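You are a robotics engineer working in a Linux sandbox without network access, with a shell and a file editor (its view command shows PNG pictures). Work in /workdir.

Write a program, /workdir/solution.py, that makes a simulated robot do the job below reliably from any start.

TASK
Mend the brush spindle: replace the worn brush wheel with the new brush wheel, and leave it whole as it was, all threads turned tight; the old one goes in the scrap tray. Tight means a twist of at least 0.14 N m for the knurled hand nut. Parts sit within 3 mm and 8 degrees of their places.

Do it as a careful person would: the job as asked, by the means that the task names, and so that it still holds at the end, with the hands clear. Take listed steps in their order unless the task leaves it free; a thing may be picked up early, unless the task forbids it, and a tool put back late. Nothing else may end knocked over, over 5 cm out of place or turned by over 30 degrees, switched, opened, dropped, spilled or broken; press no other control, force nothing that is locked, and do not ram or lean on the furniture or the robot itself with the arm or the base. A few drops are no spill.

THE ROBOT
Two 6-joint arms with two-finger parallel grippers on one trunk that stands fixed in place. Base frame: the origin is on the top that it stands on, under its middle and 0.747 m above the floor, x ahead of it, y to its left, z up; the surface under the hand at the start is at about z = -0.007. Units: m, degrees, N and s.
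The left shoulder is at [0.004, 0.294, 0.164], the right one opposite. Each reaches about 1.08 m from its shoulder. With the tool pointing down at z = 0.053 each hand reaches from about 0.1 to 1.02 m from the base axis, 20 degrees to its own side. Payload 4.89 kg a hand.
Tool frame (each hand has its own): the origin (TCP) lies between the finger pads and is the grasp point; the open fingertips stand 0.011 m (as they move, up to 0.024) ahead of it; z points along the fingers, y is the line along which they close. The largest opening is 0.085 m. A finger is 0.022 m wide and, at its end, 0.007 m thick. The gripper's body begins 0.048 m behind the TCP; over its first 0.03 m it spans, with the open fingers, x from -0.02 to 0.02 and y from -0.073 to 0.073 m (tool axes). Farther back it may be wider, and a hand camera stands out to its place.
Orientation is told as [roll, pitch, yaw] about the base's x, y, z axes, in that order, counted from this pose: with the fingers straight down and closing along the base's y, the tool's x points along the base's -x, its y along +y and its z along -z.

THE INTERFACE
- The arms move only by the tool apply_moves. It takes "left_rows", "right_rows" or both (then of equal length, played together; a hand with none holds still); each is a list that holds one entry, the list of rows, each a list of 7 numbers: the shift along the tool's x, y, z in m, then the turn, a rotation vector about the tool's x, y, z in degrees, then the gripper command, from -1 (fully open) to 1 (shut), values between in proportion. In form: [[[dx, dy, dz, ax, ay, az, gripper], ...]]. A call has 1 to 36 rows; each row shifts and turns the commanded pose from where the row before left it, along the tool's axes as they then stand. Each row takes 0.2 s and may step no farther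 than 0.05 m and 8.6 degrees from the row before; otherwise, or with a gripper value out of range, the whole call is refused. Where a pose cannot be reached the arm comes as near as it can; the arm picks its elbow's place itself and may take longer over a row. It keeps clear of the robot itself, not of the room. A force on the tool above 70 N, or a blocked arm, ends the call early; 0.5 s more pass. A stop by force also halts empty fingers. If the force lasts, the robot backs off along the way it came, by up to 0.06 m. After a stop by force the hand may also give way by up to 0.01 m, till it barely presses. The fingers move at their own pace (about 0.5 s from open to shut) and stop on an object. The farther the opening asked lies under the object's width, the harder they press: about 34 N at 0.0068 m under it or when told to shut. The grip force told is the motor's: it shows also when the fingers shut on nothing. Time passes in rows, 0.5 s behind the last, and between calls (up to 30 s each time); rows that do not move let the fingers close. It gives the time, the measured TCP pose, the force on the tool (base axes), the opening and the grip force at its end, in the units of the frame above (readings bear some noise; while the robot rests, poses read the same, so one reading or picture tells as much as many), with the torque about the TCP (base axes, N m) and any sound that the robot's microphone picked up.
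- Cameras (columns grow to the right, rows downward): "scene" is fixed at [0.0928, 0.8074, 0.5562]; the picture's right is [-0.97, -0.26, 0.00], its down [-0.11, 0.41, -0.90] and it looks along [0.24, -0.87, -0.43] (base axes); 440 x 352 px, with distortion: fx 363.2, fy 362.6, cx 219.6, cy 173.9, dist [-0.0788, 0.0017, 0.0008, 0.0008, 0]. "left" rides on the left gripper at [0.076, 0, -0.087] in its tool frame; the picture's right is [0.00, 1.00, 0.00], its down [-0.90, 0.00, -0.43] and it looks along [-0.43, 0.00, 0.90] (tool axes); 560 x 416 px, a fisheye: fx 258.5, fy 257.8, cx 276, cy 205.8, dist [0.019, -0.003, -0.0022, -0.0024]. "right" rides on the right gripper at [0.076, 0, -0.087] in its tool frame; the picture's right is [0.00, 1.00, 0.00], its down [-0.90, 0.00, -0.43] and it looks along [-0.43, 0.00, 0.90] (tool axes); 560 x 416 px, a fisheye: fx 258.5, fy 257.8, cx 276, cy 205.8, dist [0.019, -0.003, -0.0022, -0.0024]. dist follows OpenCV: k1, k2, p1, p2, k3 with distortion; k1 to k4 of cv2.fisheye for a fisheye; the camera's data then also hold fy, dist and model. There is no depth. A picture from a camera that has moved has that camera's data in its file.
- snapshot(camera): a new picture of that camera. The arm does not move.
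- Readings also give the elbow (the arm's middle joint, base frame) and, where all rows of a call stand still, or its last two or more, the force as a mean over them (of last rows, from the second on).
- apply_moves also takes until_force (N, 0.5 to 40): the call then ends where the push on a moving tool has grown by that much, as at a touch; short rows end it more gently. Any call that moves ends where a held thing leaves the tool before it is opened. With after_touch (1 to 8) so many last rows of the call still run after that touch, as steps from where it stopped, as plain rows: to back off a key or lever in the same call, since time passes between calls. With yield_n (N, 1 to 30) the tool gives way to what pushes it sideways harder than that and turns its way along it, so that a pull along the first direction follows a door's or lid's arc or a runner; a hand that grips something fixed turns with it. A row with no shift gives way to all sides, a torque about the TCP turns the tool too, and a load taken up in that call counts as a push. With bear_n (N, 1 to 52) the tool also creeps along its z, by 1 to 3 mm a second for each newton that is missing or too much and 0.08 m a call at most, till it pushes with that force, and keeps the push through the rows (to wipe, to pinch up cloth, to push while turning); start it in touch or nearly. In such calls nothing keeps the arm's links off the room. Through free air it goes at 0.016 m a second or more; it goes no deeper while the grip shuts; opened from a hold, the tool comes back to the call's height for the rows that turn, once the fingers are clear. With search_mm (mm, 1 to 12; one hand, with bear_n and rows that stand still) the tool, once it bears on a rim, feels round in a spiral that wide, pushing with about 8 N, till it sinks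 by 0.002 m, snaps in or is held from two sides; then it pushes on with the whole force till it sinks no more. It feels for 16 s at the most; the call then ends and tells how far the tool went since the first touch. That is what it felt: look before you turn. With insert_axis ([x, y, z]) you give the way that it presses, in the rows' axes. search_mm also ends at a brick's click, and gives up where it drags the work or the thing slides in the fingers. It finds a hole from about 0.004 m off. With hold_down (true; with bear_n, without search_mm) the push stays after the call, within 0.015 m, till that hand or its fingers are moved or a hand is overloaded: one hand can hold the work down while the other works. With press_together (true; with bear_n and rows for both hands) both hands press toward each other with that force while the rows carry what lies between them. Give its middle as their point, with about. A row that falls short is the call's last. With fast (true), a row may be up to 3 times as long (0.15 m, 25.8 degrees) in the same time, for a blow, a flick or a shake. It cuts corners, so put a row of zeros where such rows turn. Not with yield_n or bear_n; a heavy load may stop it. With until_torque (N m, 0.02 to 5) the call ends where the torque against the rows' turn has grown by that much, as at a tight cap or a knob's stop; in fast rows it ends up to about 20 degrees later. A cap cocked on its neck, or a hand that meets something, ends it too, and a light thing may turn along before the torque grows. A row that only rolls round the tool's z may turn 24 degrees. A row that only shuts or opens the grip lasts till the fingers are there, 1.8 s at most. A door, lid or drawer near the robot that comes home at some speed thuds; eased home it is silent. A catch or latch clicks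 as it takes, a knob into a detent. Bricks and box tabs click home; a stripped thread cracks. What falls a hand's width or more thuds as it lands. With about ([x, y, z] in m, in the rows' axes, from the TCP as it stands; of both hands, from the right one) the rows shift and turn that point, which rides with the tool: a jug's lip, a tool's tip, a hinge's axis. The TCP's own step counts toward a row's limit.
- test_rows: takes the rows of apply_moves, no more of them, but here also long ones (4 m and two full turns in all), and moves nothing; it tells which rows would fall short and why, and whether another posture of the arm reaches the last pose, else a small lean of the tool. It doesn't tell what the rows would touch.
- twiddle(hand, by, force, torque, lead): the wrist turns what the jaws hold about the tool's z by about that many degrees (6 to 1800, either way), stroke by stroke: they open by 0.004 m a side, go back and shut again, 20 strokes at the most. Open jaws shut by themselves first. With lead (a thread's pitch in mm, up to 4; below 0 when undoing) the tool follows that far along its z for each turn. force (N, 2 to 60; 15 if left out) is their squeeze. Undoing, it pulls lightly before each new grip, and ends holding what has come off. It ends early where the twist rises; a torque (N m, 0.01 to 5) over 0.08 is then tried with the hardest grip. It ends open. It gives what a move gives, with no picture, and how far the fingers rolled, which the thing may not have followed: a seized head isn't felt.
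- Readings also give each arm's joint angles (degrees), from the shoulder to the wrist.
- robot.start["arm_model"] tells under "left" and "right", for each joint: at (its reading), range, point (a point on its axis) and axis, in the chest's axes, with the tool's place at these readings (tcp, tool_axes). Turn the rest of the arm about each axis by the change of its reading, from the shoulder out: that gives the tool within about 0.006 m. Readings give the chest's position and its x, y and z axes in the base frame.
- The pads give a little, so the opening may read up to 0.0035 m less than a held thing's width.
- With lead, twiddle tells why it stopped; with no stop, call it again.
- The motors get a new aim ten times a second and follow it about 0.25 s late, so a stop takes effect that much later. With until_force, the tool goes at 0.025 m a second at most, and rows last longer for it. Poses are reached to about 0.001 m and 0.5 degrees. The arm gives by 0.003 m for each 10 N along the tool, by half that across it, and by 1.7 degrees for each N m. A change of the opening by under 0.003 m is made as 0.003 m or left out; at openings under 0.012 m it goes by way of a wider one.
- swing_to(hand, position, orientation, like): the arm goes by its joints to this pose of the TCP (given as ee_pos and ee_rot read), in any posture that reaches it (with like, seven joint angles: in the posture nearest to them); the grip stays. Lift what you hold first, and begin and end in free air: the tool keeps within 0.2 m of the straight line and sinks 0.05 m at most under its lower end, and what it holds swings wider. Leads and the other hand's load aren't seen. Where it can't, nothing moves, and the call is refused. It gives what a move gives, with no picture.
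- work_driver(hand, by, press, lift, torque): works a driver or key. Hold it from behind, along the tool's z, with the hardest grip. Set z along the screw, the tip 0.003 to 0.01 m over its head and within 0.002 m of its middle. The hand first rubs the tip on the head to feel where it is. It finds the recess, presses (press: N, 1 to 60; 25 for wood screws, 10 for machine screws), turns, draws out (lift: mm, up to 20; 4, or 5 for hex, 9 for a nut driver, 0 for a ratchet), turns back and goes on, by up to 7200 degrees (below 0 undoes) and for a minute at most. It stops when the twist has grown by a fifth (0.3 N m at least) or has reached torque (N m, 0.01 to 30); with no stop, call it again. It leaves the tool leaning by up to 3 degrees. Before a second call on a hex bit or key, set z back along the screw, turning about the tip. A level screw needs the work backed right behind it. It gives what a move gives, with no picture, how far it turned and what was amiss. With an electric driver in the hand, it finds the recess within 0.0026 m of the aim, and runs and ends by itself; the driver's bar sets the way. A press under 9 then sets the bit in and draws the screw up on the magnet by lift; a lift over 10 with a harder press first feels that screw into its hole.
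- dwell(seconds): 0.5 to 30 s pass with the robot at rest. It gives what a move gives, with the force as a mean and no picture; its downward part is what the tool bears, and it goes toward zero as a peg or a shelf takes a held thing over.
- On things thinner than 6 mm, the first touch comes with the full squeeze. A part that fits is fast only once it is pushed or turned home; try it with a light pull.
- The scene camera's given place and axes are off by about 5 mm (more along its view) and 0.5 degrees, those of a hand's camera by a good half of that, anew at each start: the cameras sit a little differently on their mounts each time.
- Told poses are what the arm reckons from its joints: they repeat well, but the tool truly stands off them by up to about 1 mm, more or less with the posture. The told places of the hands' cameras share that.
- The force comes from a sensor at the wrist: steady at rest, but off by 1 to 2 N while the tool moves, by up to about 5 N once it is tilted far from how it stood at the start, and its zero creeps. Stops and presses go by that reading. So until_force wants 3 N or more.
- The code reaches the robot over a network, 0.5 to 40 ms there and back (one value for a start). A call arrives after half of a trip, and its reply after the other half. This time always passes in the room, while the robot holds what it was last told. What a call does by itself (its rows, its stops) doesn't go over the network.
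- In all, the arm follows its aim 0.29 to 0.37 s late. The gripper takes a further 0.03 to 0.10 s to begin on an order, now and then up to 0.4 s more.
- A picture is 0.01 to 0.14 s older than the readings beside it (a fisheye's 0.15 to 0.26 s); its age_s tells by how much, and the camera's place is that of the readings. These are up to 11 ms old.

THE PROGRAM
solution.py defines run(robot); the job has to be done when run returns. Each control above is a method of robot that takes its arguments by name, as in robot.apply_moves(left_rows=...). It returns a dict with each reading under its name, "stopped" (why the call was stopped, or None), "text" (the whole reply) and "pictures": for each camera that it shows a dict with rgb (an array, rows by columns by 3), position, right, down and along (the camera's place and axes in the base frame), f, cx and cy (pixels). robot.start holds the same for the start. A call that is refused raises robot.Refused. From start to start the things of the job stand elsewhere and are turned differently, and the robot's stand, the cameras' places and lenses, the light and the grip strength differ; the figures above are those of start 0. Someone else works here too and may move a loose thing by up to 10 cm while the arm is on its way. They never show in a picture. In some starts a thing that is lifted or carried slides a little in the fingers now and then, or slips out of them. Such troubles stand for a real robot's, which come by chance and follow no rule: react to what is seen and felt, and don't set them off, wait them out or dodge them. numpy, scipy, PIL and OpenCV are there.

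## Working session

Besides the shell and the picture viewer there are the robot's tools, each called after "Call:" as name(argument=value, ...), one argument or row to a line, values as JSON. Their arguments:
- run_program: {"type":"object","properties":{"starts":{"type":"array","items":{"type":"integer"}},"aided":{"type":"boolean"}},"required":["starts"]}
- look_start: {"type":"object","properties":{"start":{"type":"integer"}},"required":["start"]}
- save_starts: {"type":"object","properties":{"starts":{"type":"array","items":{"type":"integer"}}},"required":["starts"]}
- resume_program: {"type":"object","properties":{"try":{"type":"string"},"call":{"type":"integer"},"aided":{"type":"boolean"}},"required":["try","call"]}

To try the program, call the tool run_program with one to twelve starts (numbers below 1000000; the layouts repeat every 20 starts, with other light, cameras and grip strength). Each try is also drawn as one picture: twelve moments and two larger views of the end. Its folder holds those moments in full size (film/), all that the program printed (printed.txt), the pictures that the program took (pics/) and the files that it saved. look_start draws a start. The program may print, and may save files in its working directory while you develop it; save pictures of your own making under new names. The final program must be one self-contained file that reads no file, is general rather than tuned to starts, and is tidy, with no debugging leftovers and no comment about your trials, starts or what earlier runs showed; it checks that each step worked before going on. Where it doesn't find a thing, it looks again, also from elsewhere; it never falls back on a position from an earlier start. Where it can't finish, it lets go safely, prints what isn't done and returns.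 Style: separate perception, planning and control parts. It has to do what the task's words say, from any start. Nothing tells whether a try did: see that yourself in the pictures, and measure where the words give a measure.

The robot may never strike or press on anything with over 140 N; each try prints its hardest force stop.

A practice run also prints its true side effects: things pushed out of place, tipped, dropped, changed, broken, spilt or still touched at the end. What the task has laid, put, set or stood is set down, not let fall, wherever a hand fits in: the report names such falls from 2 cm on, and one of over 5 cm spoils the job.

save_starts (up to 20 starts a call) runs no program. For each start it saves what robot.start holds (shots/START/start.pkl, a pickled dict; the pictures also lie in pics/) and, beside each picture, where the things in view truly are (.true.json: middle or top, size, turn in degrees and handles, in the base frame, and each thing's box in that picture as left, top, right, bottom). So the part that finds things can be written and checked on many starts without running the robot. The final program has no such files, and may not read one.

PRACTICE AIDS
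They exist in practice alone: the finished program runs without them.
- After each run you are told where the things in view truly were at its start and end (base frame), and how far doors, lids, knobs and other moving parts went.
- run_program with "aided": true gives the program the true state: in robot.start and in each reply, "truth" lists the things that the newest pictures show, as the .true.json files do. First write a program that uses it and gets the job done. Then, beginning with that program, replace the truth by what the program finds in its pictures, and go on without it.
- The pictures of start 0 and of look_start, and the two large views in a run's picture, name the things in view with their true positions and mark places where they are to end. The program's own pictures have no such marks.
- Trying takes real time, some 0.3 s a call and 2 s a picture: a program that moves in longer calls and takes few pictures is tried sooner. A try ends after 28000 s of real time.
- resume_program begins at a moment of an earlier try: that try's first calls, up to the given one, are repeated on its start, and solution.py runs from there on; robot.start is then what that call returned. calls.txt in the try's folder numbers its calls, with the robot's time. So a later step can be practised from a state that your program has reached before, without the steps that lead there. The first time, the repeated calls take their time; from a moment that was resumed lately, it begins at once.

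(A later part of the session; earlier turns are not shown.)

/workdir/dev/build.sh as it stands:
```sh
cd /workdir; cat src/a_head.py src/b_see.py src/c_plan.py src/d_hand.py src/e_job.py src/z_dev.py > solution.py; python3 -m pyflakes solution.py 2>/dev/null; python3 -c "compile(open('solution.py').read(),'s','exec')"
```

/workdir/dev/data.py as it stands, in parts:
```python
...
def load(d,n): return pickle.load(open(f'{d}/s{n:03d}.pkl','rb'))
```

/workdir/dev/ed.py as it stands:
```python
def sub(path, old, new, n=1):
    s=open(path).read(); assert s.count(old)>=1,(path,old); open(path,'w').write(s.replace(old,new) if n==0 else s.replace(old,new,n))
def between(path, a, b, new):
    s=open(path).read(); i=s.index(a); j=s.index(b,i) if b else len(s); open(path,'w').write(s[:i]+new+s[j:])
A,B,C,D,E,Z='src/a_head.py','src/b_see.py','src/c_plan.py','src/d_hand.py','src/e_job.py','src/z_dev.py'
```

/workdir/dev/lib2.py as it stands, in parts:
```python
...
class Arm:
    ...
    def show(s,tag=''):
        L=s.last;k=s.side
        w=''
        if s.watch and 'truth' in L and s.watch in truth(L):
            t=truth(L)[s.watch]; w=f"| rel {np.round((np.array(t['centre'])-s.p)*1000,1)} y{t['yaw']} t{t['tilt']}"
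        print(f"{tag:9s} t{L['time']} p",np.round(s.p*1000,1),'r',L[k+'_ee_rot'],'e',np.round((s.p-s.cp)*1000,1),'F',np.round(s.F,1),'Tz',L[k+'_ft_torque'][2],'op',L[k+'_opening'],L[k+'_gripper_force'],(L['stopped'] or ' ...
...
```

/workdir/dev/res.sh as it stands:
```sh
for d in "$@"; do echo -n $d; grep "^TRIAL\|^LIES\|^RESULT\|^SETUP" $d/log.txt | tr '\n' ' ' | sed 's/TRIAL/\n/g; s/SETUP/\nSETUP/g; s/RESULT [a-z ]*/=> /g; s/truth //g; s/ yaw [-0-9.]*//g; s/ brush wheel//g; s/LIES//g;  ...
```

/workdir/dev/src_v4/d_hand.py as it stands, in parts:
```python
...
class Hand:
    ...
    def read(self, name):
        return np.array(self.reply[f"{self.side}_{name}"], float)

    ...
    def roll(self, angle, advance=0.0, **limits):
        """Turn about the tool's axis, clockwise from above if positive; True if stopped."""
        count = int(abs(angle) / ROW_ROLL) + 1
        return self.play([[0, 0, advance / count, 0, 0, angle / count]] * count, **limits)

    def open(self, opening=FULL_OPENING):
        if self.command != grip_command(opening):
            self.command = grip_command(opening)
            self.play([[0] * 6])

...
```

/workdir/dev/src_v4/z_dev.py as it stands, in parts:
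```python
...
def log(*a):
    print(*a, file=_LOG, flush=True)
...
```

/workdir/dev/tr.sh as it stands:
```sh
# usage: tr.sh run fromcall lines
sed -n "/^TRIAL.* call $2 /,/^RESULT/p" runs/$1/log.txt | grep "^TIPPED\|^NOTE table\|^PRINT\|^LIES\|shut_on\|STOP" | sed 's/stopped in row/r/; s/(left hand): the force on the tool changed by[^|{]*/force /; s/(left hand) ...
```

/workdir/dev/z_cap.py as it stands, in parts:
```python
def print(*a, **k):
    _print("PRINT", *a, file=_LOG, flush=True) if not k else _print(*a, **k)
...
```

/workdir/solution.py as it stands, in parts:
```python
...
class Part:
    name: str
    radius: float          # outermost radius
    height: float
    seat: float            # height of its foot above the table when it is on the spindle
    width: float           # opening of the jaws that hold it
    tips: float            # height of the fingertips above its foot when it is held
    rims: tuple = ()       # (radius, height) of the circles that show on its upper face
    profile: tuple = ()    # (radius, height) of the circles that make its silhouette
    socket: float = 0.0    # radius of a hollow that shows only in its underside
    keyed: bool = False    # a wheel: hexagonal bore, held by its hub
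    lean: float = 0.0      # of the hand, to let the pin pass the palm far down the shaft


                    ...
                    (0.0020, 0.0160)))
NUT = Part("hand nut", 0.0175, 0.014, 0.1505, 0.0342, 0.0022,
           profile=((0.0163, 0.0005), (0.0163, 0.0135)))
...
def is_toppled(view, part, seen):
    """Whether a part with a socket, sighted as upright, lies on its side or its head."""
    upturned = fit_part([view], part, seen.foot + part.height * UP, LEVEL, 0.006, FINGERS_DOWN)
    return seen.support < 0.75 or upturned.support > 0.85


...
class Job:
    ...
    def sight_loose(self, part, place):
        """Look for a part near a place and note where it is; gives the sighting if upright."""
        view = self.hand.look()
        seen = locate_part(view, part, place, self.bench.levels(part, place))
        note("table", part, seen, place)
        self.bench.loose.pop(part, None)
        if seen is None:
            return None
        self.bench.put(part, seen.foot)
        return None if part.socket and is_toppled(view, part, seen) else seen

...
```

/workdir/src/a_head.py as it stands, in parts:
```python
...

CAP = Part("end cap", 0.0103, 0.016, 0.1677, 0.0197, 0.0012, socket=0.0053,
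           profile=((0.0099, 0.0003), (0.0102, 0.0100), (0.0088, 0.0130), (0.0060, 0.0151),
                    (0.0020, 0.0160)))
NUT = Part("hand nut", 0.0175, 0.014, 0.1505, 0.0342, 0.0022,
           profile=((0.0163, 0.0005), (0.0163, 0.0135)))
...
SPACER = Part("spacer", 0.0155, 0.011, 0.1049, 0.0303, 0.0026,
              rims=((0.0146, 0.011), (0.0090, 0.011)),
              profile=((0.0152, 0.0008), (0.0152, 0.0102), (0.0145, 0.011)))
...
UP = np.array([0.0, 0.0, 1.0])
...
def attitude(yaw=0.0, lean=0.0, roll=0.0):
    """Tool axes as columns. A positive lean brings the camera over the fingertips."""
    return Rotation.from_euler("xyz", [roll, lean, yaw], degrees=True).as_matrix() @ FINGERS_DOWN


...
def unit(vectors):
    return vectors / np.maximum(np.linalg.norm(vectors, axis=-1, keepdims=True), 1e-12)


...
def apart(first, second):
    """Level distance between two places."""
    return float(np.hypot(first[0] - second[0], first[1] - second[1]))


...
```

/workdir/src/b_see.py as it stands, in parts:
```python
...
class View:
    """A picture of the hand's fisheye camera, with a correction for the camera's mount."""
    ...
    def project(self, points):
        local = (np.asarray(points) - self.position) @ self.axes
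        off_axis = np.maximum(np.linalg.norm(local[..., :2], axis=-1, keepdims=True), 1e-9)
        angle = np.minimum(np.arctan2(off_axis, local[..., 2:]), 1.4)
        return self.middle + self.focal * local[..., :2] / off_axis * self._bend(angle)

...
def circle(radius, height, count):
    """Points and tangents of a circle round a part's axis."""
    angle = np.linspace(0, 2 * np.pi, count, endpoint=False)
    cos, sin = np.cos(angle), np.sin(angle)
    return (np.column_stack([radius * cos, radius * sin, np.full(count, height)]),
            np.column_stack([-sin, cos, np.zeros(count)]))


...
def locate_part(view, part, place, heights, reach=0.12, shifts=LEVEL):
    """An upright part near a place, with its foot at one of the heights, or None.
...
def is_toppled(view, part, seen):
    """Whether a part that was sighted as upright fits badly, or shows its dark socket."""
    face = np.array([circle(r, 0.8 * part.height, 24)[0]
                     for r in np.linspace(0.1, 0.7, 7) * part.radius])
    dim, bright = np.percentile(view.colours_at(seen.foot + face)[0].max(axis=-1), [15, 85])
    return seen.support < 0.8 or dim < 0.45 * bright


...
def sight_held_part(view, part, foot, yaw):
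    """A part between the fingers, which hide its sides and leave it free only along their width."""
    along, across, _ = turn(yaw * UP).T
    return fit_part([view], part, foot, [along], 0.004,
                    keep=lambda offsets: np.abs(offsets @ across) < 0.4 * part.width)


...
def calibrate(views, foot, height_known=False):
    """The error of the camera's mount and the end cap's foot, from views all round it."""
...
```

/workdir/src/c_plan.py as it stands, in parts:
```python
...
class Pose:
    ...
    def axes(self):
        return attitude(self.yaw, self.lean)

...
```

View /workdir/dev/capo.png

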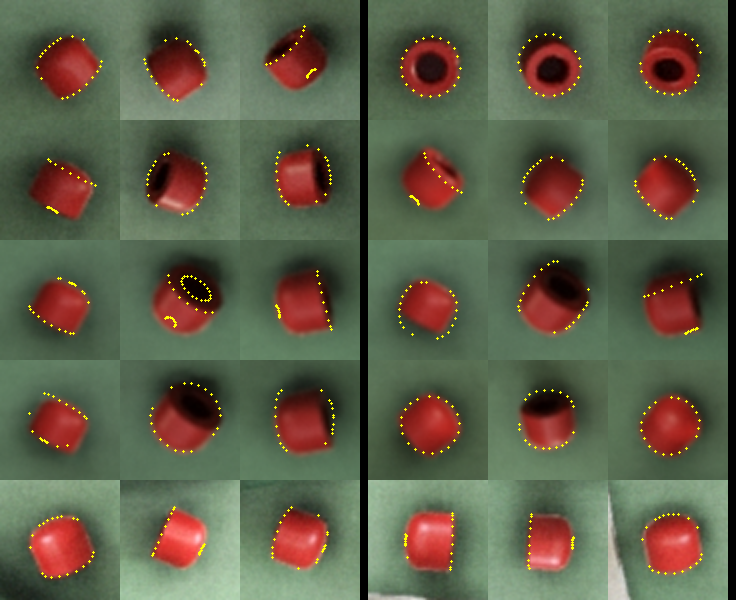

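```bash
cd /workdir; cp src/b_see.py /tmp/b_old.py; cat > /tmp/e.py <<'E'
exec(open('dev/ed.py').read())
between(B,"def visible_edges","@dataclass\nclass Outline",'''def silhouette(view, points, foot, axes, count):
    """Evenly spaced points, with tangents, round the picture of a convex body's points."""
    pixels = view.project(foot + points @ axes.T)
    hull = cv2.convexHull(pixels.astype(np.float32), returnPoints=False).ravel()
    loop = np.append(hull, hull[0])
    way = np.append(0.0, np.cumsum(np.linalg.norm(np.diff(pixels[loop], axis=0), axis=1)))
    stops = np.linspace(0.0, way[-1], count, endpoint=False)
    even = np.column_stack([np.interp(stops, way, values) for values in points[loop].T])
    return even, unit(np.roll(even, -1, axis=0) - np.roll(even, 1, axis=0))


def visible_edges(view, part, foot, axes, count=72):
    """Points and tangents, in the part's own axes, of the edges that the view should show."""
    from_above = (view.position - foot) @ axes[:, 2] > part.height / 2
    edges = [circle(radius, height if from_above else part.height - height, count)
             for radius, height in part.rims]
    if part.socket and unit(view.position - foot) @ axes[:, 2] < -0.3:
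        edges.append(circle(part.socket, 0.0, count))
    if part.profile:
        rings = np.vstack([circle(*ring, count)[0] for ring in part.profile])
        edges.append(silhouette(view, rings, foot, axes, count))
    return np.vstack([e[0] for e in edges]), np.vstack([e[1] for e in edges])


''')
E
python3 /tmp/e.py; python3 dev/capo.py
```

```text
036_start15 157 90 (array([-0.87,  0.49, -0.01]), 0.86, array([ 0.3, -0.1,  1.2]))
036_start15 141 90 (array([-0.87,  0.5 , -0.  ]), 0.89, array([ 0.4, -0.2,  1.1]))
036_start15 189 90 (array([-0.19,  0.3 ,  0.93]), 0.83, array([ 0.2, -0.6,  2.1]))
036_start15 27 90 (array([ 0.74, -0.67, -0.01]), 0.98, array([-0.3,  0. ,  0.5]))
036_start12 56 166 (array([ 0.21,  0.03, -0.98]), 0.91, array([ 0.8,  0.3, -0.7]))
036_start15 173 90 (array([-0.87,  0.49, -0.01]), 0.89, array([ 0.5, -0.2,  0.8]))
036_start12 24 90 (array([-0.78, -0.62, -0.  ]), 0.99, array([0.8, 1.1, 0.3]))
036_start18 58 90 (array([-1.  ,  0.03, -0.04]), 0.98, array([-0.4,  0.4, -0.2]))
036_start12 81 104 (array([-0.84,  0.47, -0.27]), 0.83, array([0.9, 0.9, 0.9]))
036_start18 39 90 (array([0.4 , 0.92, 0.02]), 0.97, array([-0.5,  0.3,  0. ]))
```

View /workdir/dev/capo.png

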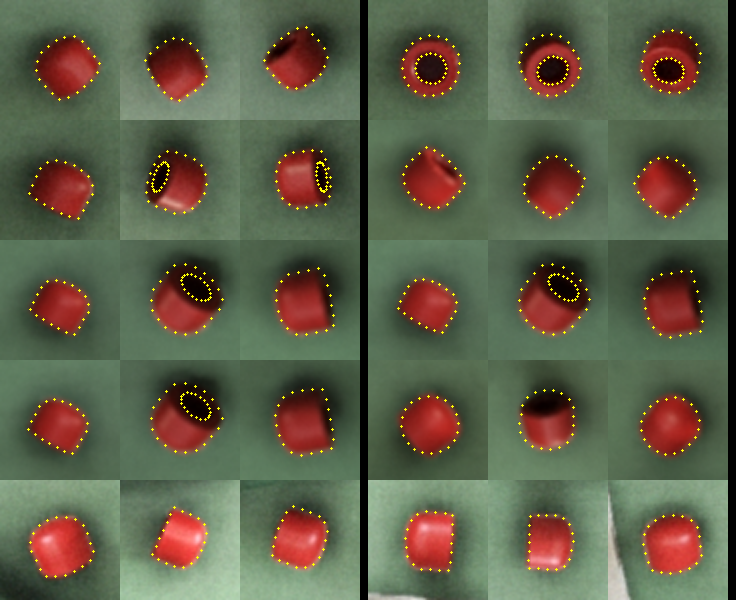

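```bash
cd /workdir; cat > dev/reg.py <<'E'
import pickle,sys,glob,re
exec(open('src/a_head.py').read()+open(sys.argv[1]).read()+open('src/c_plan.py').read())
from multiprocessing import Pool
PARTS={'end cap':(CAP,'end cap'),'hand nut':(NUT,'knurled hand nut'),'spacer':(SPACER,'brass spacer')}
jobs=[];D=sorted(glob.glob('runs/029*')+glob.glob('runs/031*')+glob.glob('runs/028*')+glob.glob('runs/027*'))
for d in D:
    try: L=open(d+'/log.txt').read()
    except: continue
    for m in re.finditer(r'^NOTE (table|spindle|hold) (end cap|hand nut|spacer) snap (\d+) \[.*tilt (\d+)',L,re.M):
        if int(m[4])<4: jobs.append((d,m[1],m[2],int(m[3])))
def f(j):
    d,kind,name,n=j; part,tn=PARTS[name]
    try: p=pickle.load(open(f'{d}/s{n:03d}.pkl','rb'))
    except: return None
    v=View(p,p['mount']); t=[t for t in p['truth'] if t['name']==tn]
    if not t: return None
    foot=np.array(t[-1]['centre'])-part.height/2*UP
    if kind=='hold':
        if not p.get('hold'): return None
        R=attitude(*p['ee_rot'][::-1]); start=np.array(p['ee_pos'])+R@p['hold'][1]
        seen=sight_held_part(v,part,start,p['ee_rot'][2])
    else: seen=locate_part(v,part,foot+[.001,0,0],[foot[2]],0.02)
    if seen is None: return kind,name,0,9
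    return kind,name,seen.support,apart(seen.foot,foot)*1000
def g(d):
    try: L=open(d+'/log.txt').read()
    except: return
    ns=[int(m[1]) for m in re.finditer(r'SNAP (\d+) .*measure_cap',L)][:7]
    try: P=[pickle.load(open(f'{d}/s{n:03d}.pkl','rb')) for n in ns]; t=[t for t in P[0]['truth'] if t['name']=='end cap'][0]
    except: return
    foot=np.array(t['centre'])-0.008*UP
    m,c=calibrate([View(p) for p in P],foot+[.001,.001,0],True)
    return apart(c,foot)*1000
with Pool(6) as P: R=[r for r in P.map(f,jobs) if r]; C=[c for c in P.map(g,D) if c]
for k in sorted({r[:2] for r in R}):
    S=np.array([r[2:] for r in R if r[:2]==k])
    print(k,len(S),'sup',np.percentile(S[:,0],[0,5,50]).round(2),'err',np.percentile(S[:,1],[50,95,100]).round(2))
print('calib',len(C),np.percentile(C,[50,95,100]).round(2))
E
python3 dev/reg.py /tmp/b_old.py; python3 dev/reg.py src/b_see.py; python3 dev/capt.py | head -4
```

```text
('hold', 'end cap') 48 sup [0.53 0.69 0.95] err [0.48 1.21 1.54]
('hold', 'hand nut') 48 sup [0.59 0.7  0.85] err [0.6  1.16 1.27]
('hold', 'spacer') 48 sup [0.72 0.75 0.82] err [0.53 1.29 1.78]
('spindle', 'end cap') 36 sup [0.74 0.86 0.97] err [0.57 1.74 2.13]
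('spindle', 'hand nut') 37 sup [0.88 0.9  0.96] err [0.57 1.63 1.84]
('spindle', 'spacer') 45 sup [0.64 0.64 0.72] err [0.7  1.88 2.07]
('table', 'end cap') 61 sup [0.91 0.92 1.  ] err [0.66 1.31 1.6 ]
('table', 'hand nut') 66 sup [0.89 0.97 1.  ] err [0.65 1.25 1.83]
('table', 'spacer') 111 sup [0.68 0.73 0.78] err [0.72 1.67 2.18]
calib 36 [0.56 1.11 1.45]
('hold', 'end cap') 48 sup [0.54 0.68 0.95] err [0.49 1.21 1.55]
('hold', 'hand nut') 48 sup [0.55 0.71 0.86] err [0.59 1.17 1.25]
('hold', 'spacer') 48 sup [0.71 0.74 0.81] err [0.54 1.29 1.75]
('spindle', 'end cap') 36 sup [0.81 0.9  0.97] err [0.56 1.73 2.13]
('spindle', 'hand nut') 37 sup [0.83 0.86 0.93] err [0.57 1.61 1.85]
('spindle', 'spacer') 45 sup [0.62 0.65 0.72] err [0.69 1.88 2.1 ]
('table', 'end cap') 61 sup [0.89 0.94 1.  ] err [0.69 1.26 1.6 ]
('table', 'hand nut') 66 sup [0.9  0.92 0.97] err [0.64 1.26 1.86]
('table', 'spacer') 111 sup [0.69 0.72 0.77] err [0.73 1.66 2.24]
calib 36 [0.55 1.1  1.44]
up 82 support [0.86   0.9205 1.     1.     1.    ] ratio [0.64 0.68 0.8  0.87 0.9 ]
side 21 support [0.62 0.62 0.69 0.79 0.81] ratio [0.63 0.66 0.76 0.84 0.84]
head 38 support [0.71  0.737 0.92  1.    1.   ] ratio [0.14   0.15   0.18   0.2615 0.29  ]
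[('036_start12', 27, 0, 0.86, np.float64(0.73)), ('031_start74', 47, 0, 0.9, np.float64(0.65)), ('036_start12', 29, 0, 0.9, np.float64(0.76)), ('029_start56', 11, 0, 0.92, np.float64(0.68)), ('031_start78', 11, 0, 0.92, np.float64(0.8))]
```

```bash
cd /workdir; sh dev/tr.sh 036_start15 451 22; sh dev/tr.sh 036_start18 186 10; sh dev/tr.sh 036_start18 323 8; sh dev/tr.sh 036_start15 309 12; sed -n '/^STEP screw/,$p' runs/036_start18/log.txt | grep "^TIPPED\|^NOTE\|^PRINT" | cut -c1-140 | head -24
```

```text
LIES truth [396 325 14] tilt 90 yaw -44.0
table hand nut snap 71 UNSEEN
TIPPED hand nut [289.4 60.3 -2.8] 72 3 None truth [396 325 14] tilt 90 yaw -44.0
TIPPED hand nut [141.4 -336.8 -2.8] 78 3 None truth [396 325 14] tilt 90 yaw -44.0
table hand nut snap 81 [0.6 -1.8 0.0] sup 0.57 vs truth [4.1 0.7 -9.8] tilt 90 yaw -44.0
502 shut_on>open [399.9 325.9 22.1] [0.3 0.0 30.1]  op 0.0353 42.4 
507 t802.4 <lambda>>park>touch_down>feel [289.3 60.0 22.2] [0.0 0.0 -15.1]  op 0.0353 42.7 STOP r 10 force | in hand [-2.6 0.4 9.7] t90
table hand nut snap 82 UNSEEN
PRINT Setback: the hand nut is not where it was set down
TIPPED hand nut [142.1 -336.1 -2.8] 90 3 None truth [287 61 14] tilt 90 yaw -89.0
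TIPPED hand nut [142.1 -336.1 -2.8] 96 3 None truth [287 61 14] tilt 90 yaw -89.0
PRINT Setback: the hand nut was not found where it can be gripped
TIPPED hand nut [142.2 -336.7 -2.8] 106 3 None truth [287 61 14] tilt 90 yaw -89.0
TIPPED hand nut [142.2 -336.7 -2.8] 112 3 None truth [287 61 14] tilt 90 yaw -89.0
PRINT Setback: the hand nut was not found where it can be gripped
TIPPED hand nut [142.0 -336.6 -2.8] 122 3 None truth [287 61 14] tilt 90 yaw -89.0
TIPPED hand nut [142.0 -336.6 -2.8] 128 3 None truth [287 61 14] tilt 90 yaw -89.0
PRINT Setback: the hand nut was not found where it can be gripped

LIES truth [396 305 9] tilt 90 yaw 134.0
table hand nut snap 27 UNSEEN
TIPPED hand nut [450.4 258.9 -8.8] 28 3 None truth [396 305 9] tilt 90 yaw 134.0
table hand nut snap 34 [1.5 -4.6 0.0] sup 0.53 vs truth [3.0 -0.8 -10.8] tilt 90 yaw 134.0
225 shut_on>open [398.9 304.9 16.7] [-0.1 0.1 14.8]  op 0.0348 33.2 
230 t349.7 <lambda>>park>touch_down>feel [190.2 119.2 16.5] [-0.1 0.1 14.8]  op 0.0348 33.0 STOP r 11 force | in hand [-3.4 -0.3 10.0] t91
table hand nut snap 35 [4.1 -2.9 0.2] sup 0.59 vs truth [6.1 0.1 -10.8] tilt 90 yaw 136.0

LIES truth [692 298 1] tilt 90 yaw 86.0
table end cap snap 47 UNSEEN
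TIPPED end cap [490.1 159.2 -8.8] 48 3 None truth [692 298 1] tilt 90 yaw 86.0
table end cap snap 57 [0.3 -1.8 0.0] sup 0.73 vs truth [1.2 -1.7 -1.8] tilt 90 yaw 86.0
TIPPED end cap [693.2 296.3 -8.8] 58 3 ([699.4 298.2 0.9], [-1.00 0.04 0.01], 0.99) truth [692 298 1] tilt 90 yaw 86.0
PRINT Setback: the end cap was not found where it can be gripped
table end cap snap 71 [0.4 -1.9 0.0] sup 0.69 vs truth [1.3 -1.5 -1.8] tilt 90 yaw 86.0
TIPPED end cap [693.3 296.5 -8.8] 72 3 ([699.3 298.4 1.4], [-1.00 0.04 0.02], 0.98) truth [692 298 1] tilt 90 yaw 86.0

LIES truth [741 361 7] tilt 90 yaw 126.0
table end cap snap 46 UNSEEN
TIPPED end cap [390.9 319.9 -2.8] 47 3 None truth [741 361 7] tilt 90 yaw 126.0
table end cap snap 56 [-0.5 -0.6 0.0] sup 0.78 vs truth [3.5 1.7 -1.8] tilt 90 yaw 126.0
361 shut_on>open [745.2 363.4 22.6] [0.0 0.1 0.3]  op 0.0223 43.4 
367 t586.0 <lambda>>park>touch_down>feel [251.2 120.7 22.5] [0.0 0.0 -45.1]  op 0.0223 43.0 STOP r 11 force | in hand [-3.9 -1.4 1.9] t91
table end cap snap 57 [1.5 0.9 0.1] sup 0.76 vs truth [3.5 -2.1 -1.8] tilt 90 yaw 80.0

NOTE spindle hand nut snap 160 UNSEEN
NOTE spindle hand nut snap 161 UNSEEN
NOTE spindle hand nut snap 162 UNSEEN
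NOTE table hand nut snap 169 UNSEEN
TIPPED hand nut [189.1 115.2 -8.8] 170 3 None truth [188 117 9] tilt 90 yaw 136.0
PRINT Setback: the hand nut was not found where it can be gripped
NOTE spindle clamp flange snap 173 [-0.1 0.1 0.0] sup 0.72 vs truth [-0.5 0.1 0.5] tilt 0 yaw -83.0
NOTE spindle hand nut snap 174 UNSEEN
NOTE spindle hand nut snap 175 UNSEEN
NOTE spindle hand nut snap 176 UNSEEN
NOTE table hand nut snap 183 UNSEEN
TIPPED hand nut [188.8 114.8 -8.8] 184 3 None truth [188 117 9] tilt 90 yaw 136.0
PRINT Setback: the hand nut was not found where it can be gripped
NOTE spindle clamp flange snap 187 [-0.1 0.4 0.0] sup 0.73 vs truth [-0.6 0.3 0.5] tilt 0 yaw -83.0
NOTE spindle hand nut snap 188 UNSEEN
NOTE spindle hand nut snap 189 UNSEEN
NOTE spindle hand nut snap 190 UNSEEN
NOTE table hand nut snap 197 [1.1 0.9 0.0] sup 0.52 vs truth [2.2 -1.5 -10.8] tilt 90 yaw 136.0
NOTE table hand nut snap 198 UNSEEN
TIPPED hand nut [189.1 114.7 -8.8] 199 3 ('[197.7 122.5 9.1]', '[0.00 -1.00 0.02]', 0.84) truth [198 116 9] tilt 90 yaw -179.0
NOTE set hand nut snap 201 [0.8 0.5 6.4] sup 0.00 vs truth [-0.2 10.2 21.7] tilt 145 yaw 158.0
NOTE table hand nut snap 202 [0.0 6.4 -6.4] sup 0.93 vs truth [0.0 0.4 0.2] tilt 180 yaw 161.0
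NOTE table hand nut snap 203 [-0.5 0.1 0.0] sup 0.99 vs truth [-0.5 0.5 0.2] tilt 180 yaw 161.0
NOTE hold hand nut snap 204 [0.2 -0.2 0.0] sup 0.88 vs truth [-0.1 0.3 0.2] tilt 180 yaw 161.0
```

```bash
cd /workdir; cat > /tmp/e.py <<'E'
exec(open('dev/ed.py').read())
sub(A,'''    keyed: bool = False ''','''    upright: float = 0.0   # a sighting with less support than this may be of a toppled part
    keyed: bool = False ''')
sub(A,"socket=0.0053,","socket=0.0053, upright=0.82,")
sub(A,"0.0342, 0.0022,","0.0342, 0.0022, upright=0.7,")
sub(B,"    return seen.support < 0.8 or dim < 0.45 * bright","    return seen.support < part.upright or (part.socket > 0 and dim < 0.45 * bright)")
sub(E,"None if part.socket and is_toppled(","None if is_toppled(")
E
python3 /tmp/e.py; sh dev/build.sh; cat dev/z_cap.py >> solution.py
```

```text
(no output)
```

Call:
run_program(
  starts=[12,15,18,4,7,9],
  aided=true,
)

```text
start 12: the program ran to its end; ended at 1562 s after 976 calls; force stops 0; side effects: none; picture: runs/037_start12/film.png
truly, at the start (base frame, m): spindle stand middle [0.449, 0.137, 0.081], turned -83.0 degrees; black brush wheel middle [0.449, 0.137, 0.049], turned -83.0 degrees; new brush wheel middle [0.271, 0.149, 0.005], turned -28.0 degrees; buffing wheel middle [0.449, 0.137, 0.121], turned -83.0 degrees; clamp flange middle [0.449, 0.137, 0.138], turned -83.0 degrees; knurled hand nut middle [0.449, 0.137, 0.151], turned -83.0 degrees; end cap middle [0.449, 0.137, 0.169], turned -83.0 degrees; worn brush wheel middle [0.449, 0.137, 0.085], turned -83.0 degrees; scrap tray inside top [0.261, -0.018, -0.003], turned -105.0 degrees; leaflet middle [0.64, 0.083, 0.125], turned -99.0 degrees; scrap tray middle [0.261, -0.018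, 0.004], turned -105.0 degrees
truly, at the end (base frame, m): spindle stand middle [0.449, 0.137, 0.081], turned -84.0 degrees; black brush wheel middle [0.449, 0.137, 0.049], turned -84.0 degrees; new brush wheel middle [0.271, 0.149, 0.005], turned -28.0 degrees; buffing wheel middle [0.449, 0.137, 0.121], turned -84.0 degrees; clamp flange middle [0.449, 0.137, 0.138], turned -84.0 degrees; knurled hand nut middle [0.449, 0.137, 0.151], turned 115.0 degrees; end cap middle [0.345, -0.054, 0.001], turned 4.0 degrees; worn brush wheel middle [0.449, 0.137, 0.085], turned -84.0 degrees; scrap tray inside top [0.272, -0.017, -0.003], turned -104.0 degrees; scrap tray middle [0.272, -0.017, 0.004], turned -104.0 degrees; leaflet middle [0.64, 0.083, 0.125], turned -99.0 degrees

start 15: the program ran to its end; ended at 1526 s after 989 calls; force stops 0; side effects: none; picture: runs/037_start15/film.png
truly, at the start (base frame, m): spindle stand middle [0.394, 0.168, 0.085], turned -127.0 degrees; black brush wheel middle [0.394, 0.168, 0.053], turned -127.0 degrees; new brush wheel middle [0.212, 0.326, 0.009], turned -130.0 degrees; buffing wheel middle [0.394, 0.168, 0.125], turned -127.0 degrees; clamp flange middle [0.394, 0.168, 0.142], turned -127.0 degrees; knurled hand nut middle [0.394, 0.168, 0.155], turned -127.0 degrees; end cap middle [0.394, 0.168, 0.173], turned -127.0 degrees; worn brush wheel middle [0.394, 0.168, 0.089], turned -127.0 degrees; scrap tray inside top [0.425, -0.036, 0.001], turned -108.0 degrees; leaflet middle [0.663, 0.025, 0.129], turned -96.0 degrees; scrap tray middle [0.425, -0.036, 0.008], turned -108.0 degrees
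truly, at the end (base frame, m): spindle stand middle [0.394, 0.168, 0.085], turned -127.0 degrees; black brush wheel middle [0.394, 0.168, 0.053], turned -127.0 degrees; new brush wheel middle [0.212, 0.326, 0.009], turned -130.0 degrees; buffing wheel middle [0.394, 0.168, 0.125], turned -127.0 degrees; clamp flange middle [0.394, 0.168, 0.142], turned -127.0 degrees; knurled hand nut middle [0.394, 0.168, 0.155], turned 114.0 degrees; end cap middle [0.394, 0.168, 0.173], turned 116.0 degrees; worn brush wheel middle [0.394, 0.168, 0.089], turned -127.0 degrees; scrap tray inside top [0.425, -0.036, 0.001], turned -108.0 degrees; scrap tray middle [0.425, -0.036, 0.008], turned -108.0 degrees; leaflet middle [0.663, 0.025, 0.129], turned -96.0 degrees

start 18: the program ran to its end; ended at 1402 s after 820 calls; force stops 0; side effects: none; picture: runs/037_start18/film.png
truly, at the start (base frame, m): spindle stand middle [0.339, 0.157, 0.079], turned -83.0 degrees; black brush wheel middle [0.339, 0.157, 0.048], turned -83.0 degrees; new brush wheel middle [0.472, 0.031, 0.004], turned -172.0 degrees; buffing wheel middle [0.339, 0.157, 0.119], turned -83.0 degrees; clamp flange middle [0.339, 0.157, 0.136], turned -83.0 degrees; knurled hand nut middle [0.339, 0.157, 0.149], turned -83.0 degrees; end cap middle [0.339, 0.157, 0.167], turned -83.0 degrees; worn brush wheel middle [0.339, 0.157, 0.084], turned -83.0 degrees; scrap tray inside top [0.265, -0.061, -0.005], turned -113.0 degrees; leaflet middle [0.73, 0.055, 0.124], turned -95.0 degrees; spares box lid middle [0.81, 0.519, 0.058], turned -96.0 degrees; spares box middle [0.81, 0.519, 0.029], turned -96.0 degrees
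truly, at the end (base frame, m): spindle stand middle [0.339, 0.157, 0.079], turned -83.0 degrees; black brush wheel middle [0.339, 0.157, 0.048], turned -83.0 degrees; new brush wheel middle [0.472, 0.031, 0.004], turned -172.0 degrees; buffing wheel middle [0.339, 0.157, 0.119], turned -83.0 degrees; clamp flange middle [0.339, 0.157, 0.136], turned -83.0 degrees; knurled hand nut middle [0.339, 0.157, 0.149], turned 134.0 degrees; end cap middle [0.274, 0.496, 0.001], turned 156.0 degrees; worn brush wheel middle [0.339, 0.157, 0.084], turned -83.0 degrees; scrap tray inside top [0.265, -0.061, -0.005], turned -113.0 degrees

start 4: the program ran to its end; ended at 1404 s after 881 calls; force stops 0; side effects: none; picture: runs/037_start4/film.png
truly, at the start (base frame, m): spindle stand middle [0.254, 0.011, 0.08], turned -92.0 degrees; black brush wheel middle [0.254, 0.011, 0.049], turned -92.0 degrees; new brush wheel middle [0.291, 0.171, 0.005], turned -135.0 degrees; buffing wheel middle [0.254, 0.011, 0.121], turned -92.0 degrees; clamp flange middle [0.254, 0.011, 0.138], turned -92.0 degrees; knurled hand nut middle [0.254, 0.011, 0.15], turned -92.0 degrees; end cap middle [0.254, 0.011, 0.168], turned -92.0 degrees; worn brush wheel middle [0.254, 0.011, 0.085], turned -92.0 degrees; scrap tray inside top [0.235, -0.205, -0.004], turned -135.0 degrees; leaflet middle [0.596, 0.004, 0.125], turned -89.0 degrees; bearing oil bottle cap middle [0.536, -0.537, 0.112], turned -103.0 degrees
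truly, at the end (base frame, m): spindle stand middle [0.254, 0.011, 0.08], turned -93.0 degrees; black brush wheel middle [0.254, 0.011, 0.049], turned -93.0 degrees; new brush wheel middle [0.291, 0.171, 0.005], turned -135.0 degrees; buffing wheel middle [0.254, 0.011, 0.121], turned -93.0 degrees; clamp flange middle [0.254, 0.011, 0.138], turned -93.0 degrees; knurled hand nut middle [0.254, 0.011, 0.15], turned 158.0 degrees; end cap middle [0.254, 0.011, 0.168], turned -110.0 degrees; worn brush wheel middle [0.254, 0.011, 0.085], turned -93.0 degrees; scrap tray inside top [0.235, -0.205, -0.004], turned -135.0 degrees; scrap tray middle [0.235, -0.205, 0.003], turned -135.0 degrees; leaflet middle [0.596, 0.004, 0.125], turned -89.0 degrees

start 7: the program ran to its end; ended at 1170 s after 710 calls; force stops 0; side effects: none; picture: runs/037_start7/film.png
truly, at the start (base frame, m): spindle stand middle [0.32, -0.024, 0.082], turned -33.0 degrees; black brush wheel middle [0.32, -0.024, 0.051], turned -33.0 degrees; new brush wheel middle [0.333, 0.199, 0.007], turned 66.0 degrees; buffing wheel middle [0.32, -0.024, 0.122], turned -33.0 degrees; clamp flange middle [0.32, -0.024, 0.139], turned -33.0 degrees; knurled hand nut middle [0.32, -0.024, 0.152], turned -33.0 degrees; end cap middle [0.32, -0.024, 0.17], turned -33.0 degrees; worn brush wheel middle [0.32, -0.024, 0.086], turned -33.0 degrees; scrap tray inside top [0.364, -0.239, -0.002], turned -112.0 degrees; leaflet middle [0.575, 0.013, 0.127], turned -89.0 degrees; bearing oil bottle cap middle [0.71, -0.491, 0.113], turned -90.0 degrees
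truly, at the end (base frame, m): spindle stand middle [0.32, -0.024, 0.082], turned -33.0 degrees; black brush wheel middle [0.32, -0.023, 0.051], turned -34.0 degrees; new brush wheel middle [0.333, 0.199, 0.007], turned 66.0 degrees; brass spacer middle [0.32, -0.023, 0.104], turned -34.0 degrees; buffing wheel middle [0.32, -0.024, 0.122], turned -39.0 degrees; clamp flange middle [0.32, -0.024, 0.139], turned -39.0 degrees; knurled hand nut middle [0.32, -0.024, 0.152], turned 158.0 degrees; end cap middle [0.177, 0.054, 0.004], turned 23.0 degrees; worn brush wheel middle [0.32, -0.023, 0.086], turned -34.0 degrees; scrap tray inside top [0.364, -0.239, -0.002], turned -112.0 degrees; leaflet middle [0.575, 0.013, 0.127], turned -89.0 degrees; scrap tray middle [0.364, -0.239, 0.005], turned -112.0 degrees

start 9: the program ran to its end; ended at 2392 s after 1346 calls; force stops 0; side effects: none; picture: runs/037_start9/film.png
truly, at the start (base frame, m): spindle stand middle [0.312, 0.054, 0.08], turned -51.0 degrees; black brush wheel middle [0.312, 0.054, 0.049], turned -51.0 degrees; new brush wheel middle [0.263, 0.246, 0.005], turned -49.0 degrees; buffing wheel middle [0.312, 0.054, 0.12], turned -51.0 degrees; clamp flange middle [0.312, 0.054, 0.137], turned -51.0 degrees; knurled hand nut middle [0.312, 0.054, 0.15], turned -51.0 degrees; end cap middle [0.312, 0.054, 0.168], turned -51.0 degrees; worn brush wheel middle [0.312, 0.054, 0.084], turned -51.0 degrees; scrap tray inside top [0.332, -0.131, -0.004], turned -80.0 degrees; leaflet middle [0.591, 0.044, 0.125], turned -85.0 degrees; bearing oil bottle cap middle [0.773, -0.377, 0.112], turned -78.0 degrees; scrap tray middle [0.332, -0.131, 0.003], turned -80.0 degrees
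truly, at the end (base frame, m): spindle stand middle [0.312, 0.055, 0.08], turned -51.0 degrees; black brush wheel middle [0.312, 0.054, 0.049], turned -51.0 degrees; new brush wheel middle [0.263, 0.246, 0.005], turned -49.0 degrees; buffing wheel middle [0.312, 0.054, 0.12], turned -51.0 degrees; knurled hand nut middle [0.312, 0.055, 0.15], turned -11.0 degrees; worn brush wheel middle [0.312, 0.054, 0.084], turned -51.0 degrees; scrap tray inside top [0.332, -0.131, -0.004], turned -80.0 degrees; scrap tray middle [0.332, -0.131, 0.003], turned -80.0 degrees; leaflet middle [0.591, 0.044, 0.125], turned -85.0 degrees
```

```bash
cd /workdir; sh dev/res.sh runs/037*
```

```text
runs/037_start12
 drop end cap 126  [491 562 1] tilt 0 => True 174 [391 281 1] tilt 0 
 drop hand nut 204  [469 277 0] tilt 0 => True 252 [330 240 0] tilt 0 
 drop end cap 267  [339 -53 1] tilt 166 => False 537 [345 -54 1] tilt 166 
SETUP FAILED hand nut stopped in row 14 (left hand): the held thing left the tool; the commanded pose is now t
 screw the hand nut tight True [449 137 151] tilt 0 
 press the end cap on False [449 137 151] tilt 0 

runs/037_start15
 drop end cap 125  [503 509 7] tilt 90 => True 206 [288 61 5] tilt 0 
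 drop hand nut 221  [374 306 4] tilt 0 => True 269 [250 120 4] tilt 0 
 drop end cap 284  [528 362 7] tilt 90 => True 365 [290 61 5] tilt 0 
 drop end cap 380  [566 493 7] tilt 90 => True 483 [390 320 5] tilt 0 
 drop hand nut 498  [454 300 4] tilt 0 => True 547 [290 60 4] tilt 0 
 drop end cap 561  [498 299 5] tilt 166 => True 688 [250 120 5] tilt 0 
 drop end cap 703  [454 388 5] tilt 166 => True 896 [249 119 5] tilt 0 
 screw the hand nut tight True [394 168 155] tilt 0 
 press the end cap on True [394 168 155] tilt 0 

runs/037_start18
 drop end cap 126  [274 496 1] tilt 90 => False 367 [274 496 1] tilt 90 
 drop hand nut 385  [497 166 9] tilt 90 => True 465 None 
 drop hand nut 479  [518 189 -2] tilt 0 => True 527 [450 260 -2] tilt 0 
 screw the hand nut tight True [339 157 149] tilt 0 
 press the end cap on False [339 157 149] tilt 0 

runs/037_start4
 drop end cap 125  [397 -128 0] tilt 166 => True 280 [150 121 0] tilt 0 
 drop hand nut 294  [392 -16 -1] tilt 0 => True 342 [390 81 -1] tilt 0 
 drop end cap 357  [448 -145 2] tilt 90 => True 438 [150 122 0] tilt 0 
 drop end cap 453  [394 -136 0] tilt 166 => True 572 [150 120 0] tilt 0 
 drop hand nut 586  [386 16 -1] tilt 180 => True 634 [390 -60 -1] tilt 180 
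 drop end cap 649  [359 119 2] tilt 90 => True 729 [150 120 0] tilt 0 
 drop end cap 744  [391 119 0] tilt 0 => True 792 [150 121 0] tilt 0 
 screw the hand nut tight True [254 11 150] tilt 180 
 press the end cap on True [254 11 150] tilt 180 

runs/037_start7
 drop end cap 127  [243 99 2] tilt 173 => False 300 [209 80 2] tilt 173 
 drop hand nut 344  [142 -219 1] tilt 0 => True 395 [271 120 1] tilt 0 
 drop hand nut 410  [171 -199 1] tilt 0 => True 463 [269 121 1] tilt 0 
 screw the hand nut tight True [320 -24 152] tilt 0 
 press the end cap on False [320 -24 152] tilt 0 

runs/037_start9
 drop end cap 124  [341 377 0] tilt 166 => True 278 [212 -181 0] tilt 0 
 drop hand nut 292  [393 180 -1] tilt 0 => True 341 [171 119 -1] tilt 0 
 drop end cap 356  [409 387 0] tilt 166 => True 510 [411 259 0] tilt 0 
 drop end cap 524  [301 203 2] tilt 90 => False 874 [301 203 2] tilt 90 
 drop hand nut 892  [392 176 -1] tilt 0 => True 941 [171 120 -1] tilt 0 
 screw the hand nut tight True [312 55 150] tilt 0 
 press the end cap on False [312 55 150] tilt 0 
```

```bash
cd /workdir; sh dev/tr.sh 037_start12 267 14; sh dev/tr.sh 037_start18 126 8; sh dev/tr.sh 037_start7 127 18; sh dev/tr.sh 037_start9 524 10; sh dev/tr.sh 037_start15 703 30
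```

```text
LIES truth [339 -53 1] tilt 166 yaw 25.0
table end cap snap 40 UNSEEN
TIPPED end cap [391.4 281.2 -6.7] 41 3 None truth [339 -53 1] tilt 166 yaw 25.0
table end cap snap 47 [2.4 2.9 0.0] sup 0.69 vs truth [2.7 0.9 0.3] tilt 166 yaw 25.0
TIPPED end cap [341.7 -52.1 -6.7] 48 3 ([338.9 -51.0 8.4], [0.08 -0.18 -0.98], 0.88) truth [339 -53 1] tilt 166 yaw 25.0
318 grip_roughly>feel [335.8 -41.3 35.3] [-0.4 -29.9 -69.7]  op 0.038 0.3 STOP r 18 force 
table end cap snap 54 [5.9 1.8 0.0] sup 0.72 vs truth [3.6 0.8 0.3] tilt 166 yaw 4.0
TIPPED end cap [348.6 -53.2 -6.7] 55 3 ([346.1 -51.7 8.0], [0.01 -0.17 -0.99], 0.84) truth [345 -54 1] tilt 166 yaw 4.0
PRINT Setback: the end cap was not found where it can be gripped
table end cap snap 65 [-0.4 4.7 0.0] sup 0.65 vs truth [3.4 1.2 0.3] tilt 166 yaw 4.0
TIPPED end cap [348.4 -52.8 -6.7] 66 3 ([346.2 -51.8 8.0], [-0.02 -0.16 -0.99], 0.89) truth [345 -54 1] tilt 166 yaw 4.0
table end cap snap 72 [1.0 3.2 0.0] sup 0.68 vs truth [3.4 1.0 0.3] tilt 166 yaw 4.0
TIPPED end cap [348.4 -53.0 -6.7] 73 3 ([346.3 -51.8 8.3], [-0.01 -0.19 -0.98], 0.85) truth [345 -54 1] tilt 166 yaw 4.0
PRINT Setback: the end cap was not found where it can be gripped

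LIES truth [274 496 1] tilt 90 yaw 156.0
table end cap snap 16 UNSEEN
TIPPED end cap [491.2 159.3 -8.7] 17 3 None truth [274 496 1] tilt 90 yaw 156.0
TIPPED end cap [274.0 497.0 -8.7] 23 3 ([277.0 502.9 1.2], [-0.41 -0.91 -0.01], 0.97) truth [274 496 1] tilt 90 yaw 156.0
TIPPED end cap [273.8 497.0 -8.7] 29 3 ([277.0 502.8 1.0], [-0.41 -0.91 0.01], 0.96) truth [274 496 1] tilt 90 yaw 156.0
PRINT Setback: the end cap was not found where it can be gripped
TIPPED end cap [274.4 497.5 -8.7] 39 3 ([276.9 503.0 0.9], [-0.39 -0.92 -0.00], 0.95) truth [274 496 1] tilt 90 yaw 156.0
TIPPED end cap [274.2 496.7 -8.7] 45 3 ([277.3 502.8 1.2], [-0.41 -0.91 0.02], 0.99) truth [274 496 1] tilt 90 yaw 156.0

LIES truth [243 99 2] tilt 173 yaw -59.0
table end cap snap 16 [36.7 19.3 0.0] sup 0.97 vs truth [3.9 1.1 0.6] tilt 173 yaw -59.0
TIPPED end cap [246.9 100.1 -5.4] 17 3 ([244.3 99.3 -0.6], [-0.16 -0.01 0.99], 0.93) truth [243 99 2] tilt 173 yaw -59.0
155 shut_on>open [247.3 102.5 24.0] [-0.1 29.9 39.7]  op 0.0207 35.2 
160 touch_down>feel [215.7 85.0 23.2] [0.0 37.5 39.8]  op 0.0207 34.8 STOP r 10 force | in hand [-0.7 -0.2 -2.3] t175
table end cap snap 20 [-1.9 -0.0 -1.7] sup 1.00 vs truth [-0.9 -0.0 0.6] tilt 173 yaw -60.0
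table end cap snap 21 [3.2 -0.2 0.0] sup 0.92 vs truth [2.3 -0.2 0.6] tilt 173 yaw -60.0
PRINT Setback: the end cap was not found where it can be gripped
table end cap snap 29 [-0.0 -0.0 0.0] sup 0.97 vs truth [2.3 -0.2 0.6] tilt 173 yaw -60.0
TIPPED end cap [211.3 79.8 -5.4] 30 3 ([209.6 79.8 -0.2], [-0.16 -0.03 0.99], 0.93) truth [209 80 2] tilt 173 yaw -60.0
218 shut_on>open [208.2 80.1 21.6] [0.0 -0.1 -10.2]  op 0.0203 35.8 
223 touch_down>feel [212.0 80.3 21.5] [0.0 8.5 -10.3]  op 0.0203 35.4 STOP r 10 force | in hand [-0.0 0.3 -1.7] t178
table end cap snap 33 [0.5 0.9 -1.1] sup 0.86 vs truth [2.5 -0.1 0.6] tilt 173 yaw -61.0
PRINT Setback: the end cap is not where it was set down
table end cap snap 35 [0.4 0.6 0.0] sup 0.93 vs truth [2.9 0.4 0.6] tilt 173 yaw -61.0
TIPPED end cap [210.9 81.4 -5.4] 36 3 ([209.1 81.1 -0.3], [-0.13 -0.03 0.99], 0.94) truth [208 81 2] tilt 173 yaw -61.0
254 shut_on>open [208.4 81.0 21.8] [0.1 -0.1 0.0]  op 0.0199 35.7 
259 touch_down>feel [212.7 80.1 21.6] [0.0 7.7 0.0]  op 0.0199 35.3 STOP r 10 force | in hand [-0.8 -0.1 -1.8] t179

LIES truth [301 203 2] tilt 90 yaw 103.0
table end cap snap 83 UNSEEN
TIPPED end cap [409.7 258.9 -7.8] 84 3 None truth [301 203 2] tilt 90 yaw 103.0
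table end cap snap 90 [1.4 -1.7 0.0] sup 0.68 vs truth [-1.8 -2.2 -1.8] tilt 90 yaw 103.0
TIPPED end cap [299.2 200.8 -7.8] 91 3 ([292.2 200.8 3.2], [0.97 0.24 -0.02], 0.88) truth [301 203 2] tilt 90 yaw 103.0
table end cap snap 97 [1.7 -1.4 0.0] sup 0.61 vs truth [-1.7 -2.1 -1.8] tilt 90 yaw 103.0
TIPPED end cap [299.3 200.9 -7.8] 98 3 ([292.3 200.7 2.9], [0.97 0.25 -0.03], 0.88) truth [301 203 2] tilt 90 yaw 103.0
table end cap snap 101 UNSEEN
TIPPED end cap [270.0 -85.7 -7.8] 102 3 None truth [301 203 2] tilt 90 yaw 103.0
PRINT Setback: the end cap was not found where it can be gripped

LIES truth [454 388 5] tilt 166 yaw 116.0
table end cap snap 111 UNSEEN
TIPPED end cap [251.0 120.2 -2.8] 112 3 None truth [454 388 5] tilt 166 yaw 116.0
table end cap snap 118 [2.2 0.4 0.0] sup 0.89 vs truth [2.3 -0.1 0.2] tilt 166 yaw 116.0
TIPPED end cap [456.3 387.9 -2.8] 119 3 ([454.7 388.3 2.1], [-0.17 -0.06 0.98], 0.9) truth [454 388 5] tilt 166 yaw 116.0
756 shut_on>open [452.7 388.3 24.3] [0.0 0.1 -0.2]  op 0.02 42.8 
762 touch_down>feel [249.9 118.1 24.3] [-0.1 9.3 -89.9]  op 0.02 42.6 STOP r 10 force | in hand [1.3 -0.9 -1.4] t176
table end cap snap 122 [-1.3 -0.4 -1.2] sup 0.71 vs truth [-0.3 -1.4 0.2] tilt 166 yaw 23.0
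PRINT Setback: the end cap is not where it was set down
table end cap snap 124 [3.1 2.2 0.0] sup 0.71 vs truth [2.7 0.9 0.2] tilt 166 yaw 23.0
TIPPED end cap [251.7 121.9 -2.8] 125 3 ([248.5 122.7 13.0], [0.11 -0.17 -0.98], 0.94) truth [249 121 5] tilt 166 yaw 23.0
791 grip_roughly>feel [249.3 110.9 22.0] [0.0 -29.8 89.9]  op 0.0383 0.0 STOP r 27 force 
794 shut_on>open [249.1 110.6 23.5] [-0.1 -29.8 90.0]  op 0.02 42.2 
799 touch_down>feel [389.8 333.9 19.6] [0.2 55.1 90.0]  op 0.02 42.7 STOP r 10 force | in hand [-3.4 0.7 0.9] t82
table end cap snap 128 [-2.5 -23.9 -1.9] sup 1.00 vs truth [-0.5 -0.9 0.2] tilt 173 yaw 21.0
PRINT Setback: the end cap is not where it was set down
table end cap snap 130 [1.3 -1.8 0.0] sup 0.96 vs truth [0.7 -2.6 0.2] tilt 173 yaw 21.0
TIPPED end cap [388.7 294.4 -2.8] 131 3 ([387.4 296.4 13.1], [0.04 0.04 -1.00], 0.9) truth [388 297 5] tilt 173 yaw 21.0
829 grip_roughly>feel [385.9 308.1 22.2] [0.1 -30.3 -79.9]  op 0.0376 0.0 STOP r 27 force 
832 shut_on>open [386.0 308.4 23.3] [0.1 -30.3 -79.9]  op 0.0203 42.6 
837 touch_down>feel [404.4 322.4 19.7] [0.1 55.0 10.0]  op 0.0203 42.5 STOP r 10 force | in hand [-3.3 -0.4 -0.2] t89
table end cap snap 134 [-3.3 -0.9 -2.0] sup 0.81 vs truth [0.7 1.1 -1.8] tilt 99 yaw 99.0
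PRINT Setback: the end cap is not where it was set down
table end cap snap 136 [2.3 -1.6 0.0] sup 0.56 vs truth [3.0 -0.5 -1.8] tilt 99 yaw 99.0
TIPPED end cap [389.0 317.5 -2.8] 137 3 ([393.6 319.7 10.1], [-0.98 -0.11 -0.19], 0.89) truth [386 318 7] tilt 99 yaw 99.0
868 shut_on>open [380.6 318.8 23.8] [-0.1 0.0 0.2]  op 0.02 42.7 
873 touch_down>feel [398.5 329.2 22.9] [0.2 54.9 45.4]  op 0.02 43.0 STOP r 9 force | in hand [2.1 -0.5 1.3] t45
table end cap snap 140 [6.5 9.2 -2.5] sup 0.99 vs truth [0.5 1.2 0.2] tilt 0 yaw 118.0
table end cap snap 141 [0.2 -0.3 0.0] sup 1.00 vs truth [0.7 1.0 0.2] tilt 0 yaw 118.0
886 shut_on>open [395.8 328.8 22.7] [-0.1 0.0 0.0]  op 0.0196 42.8 
```

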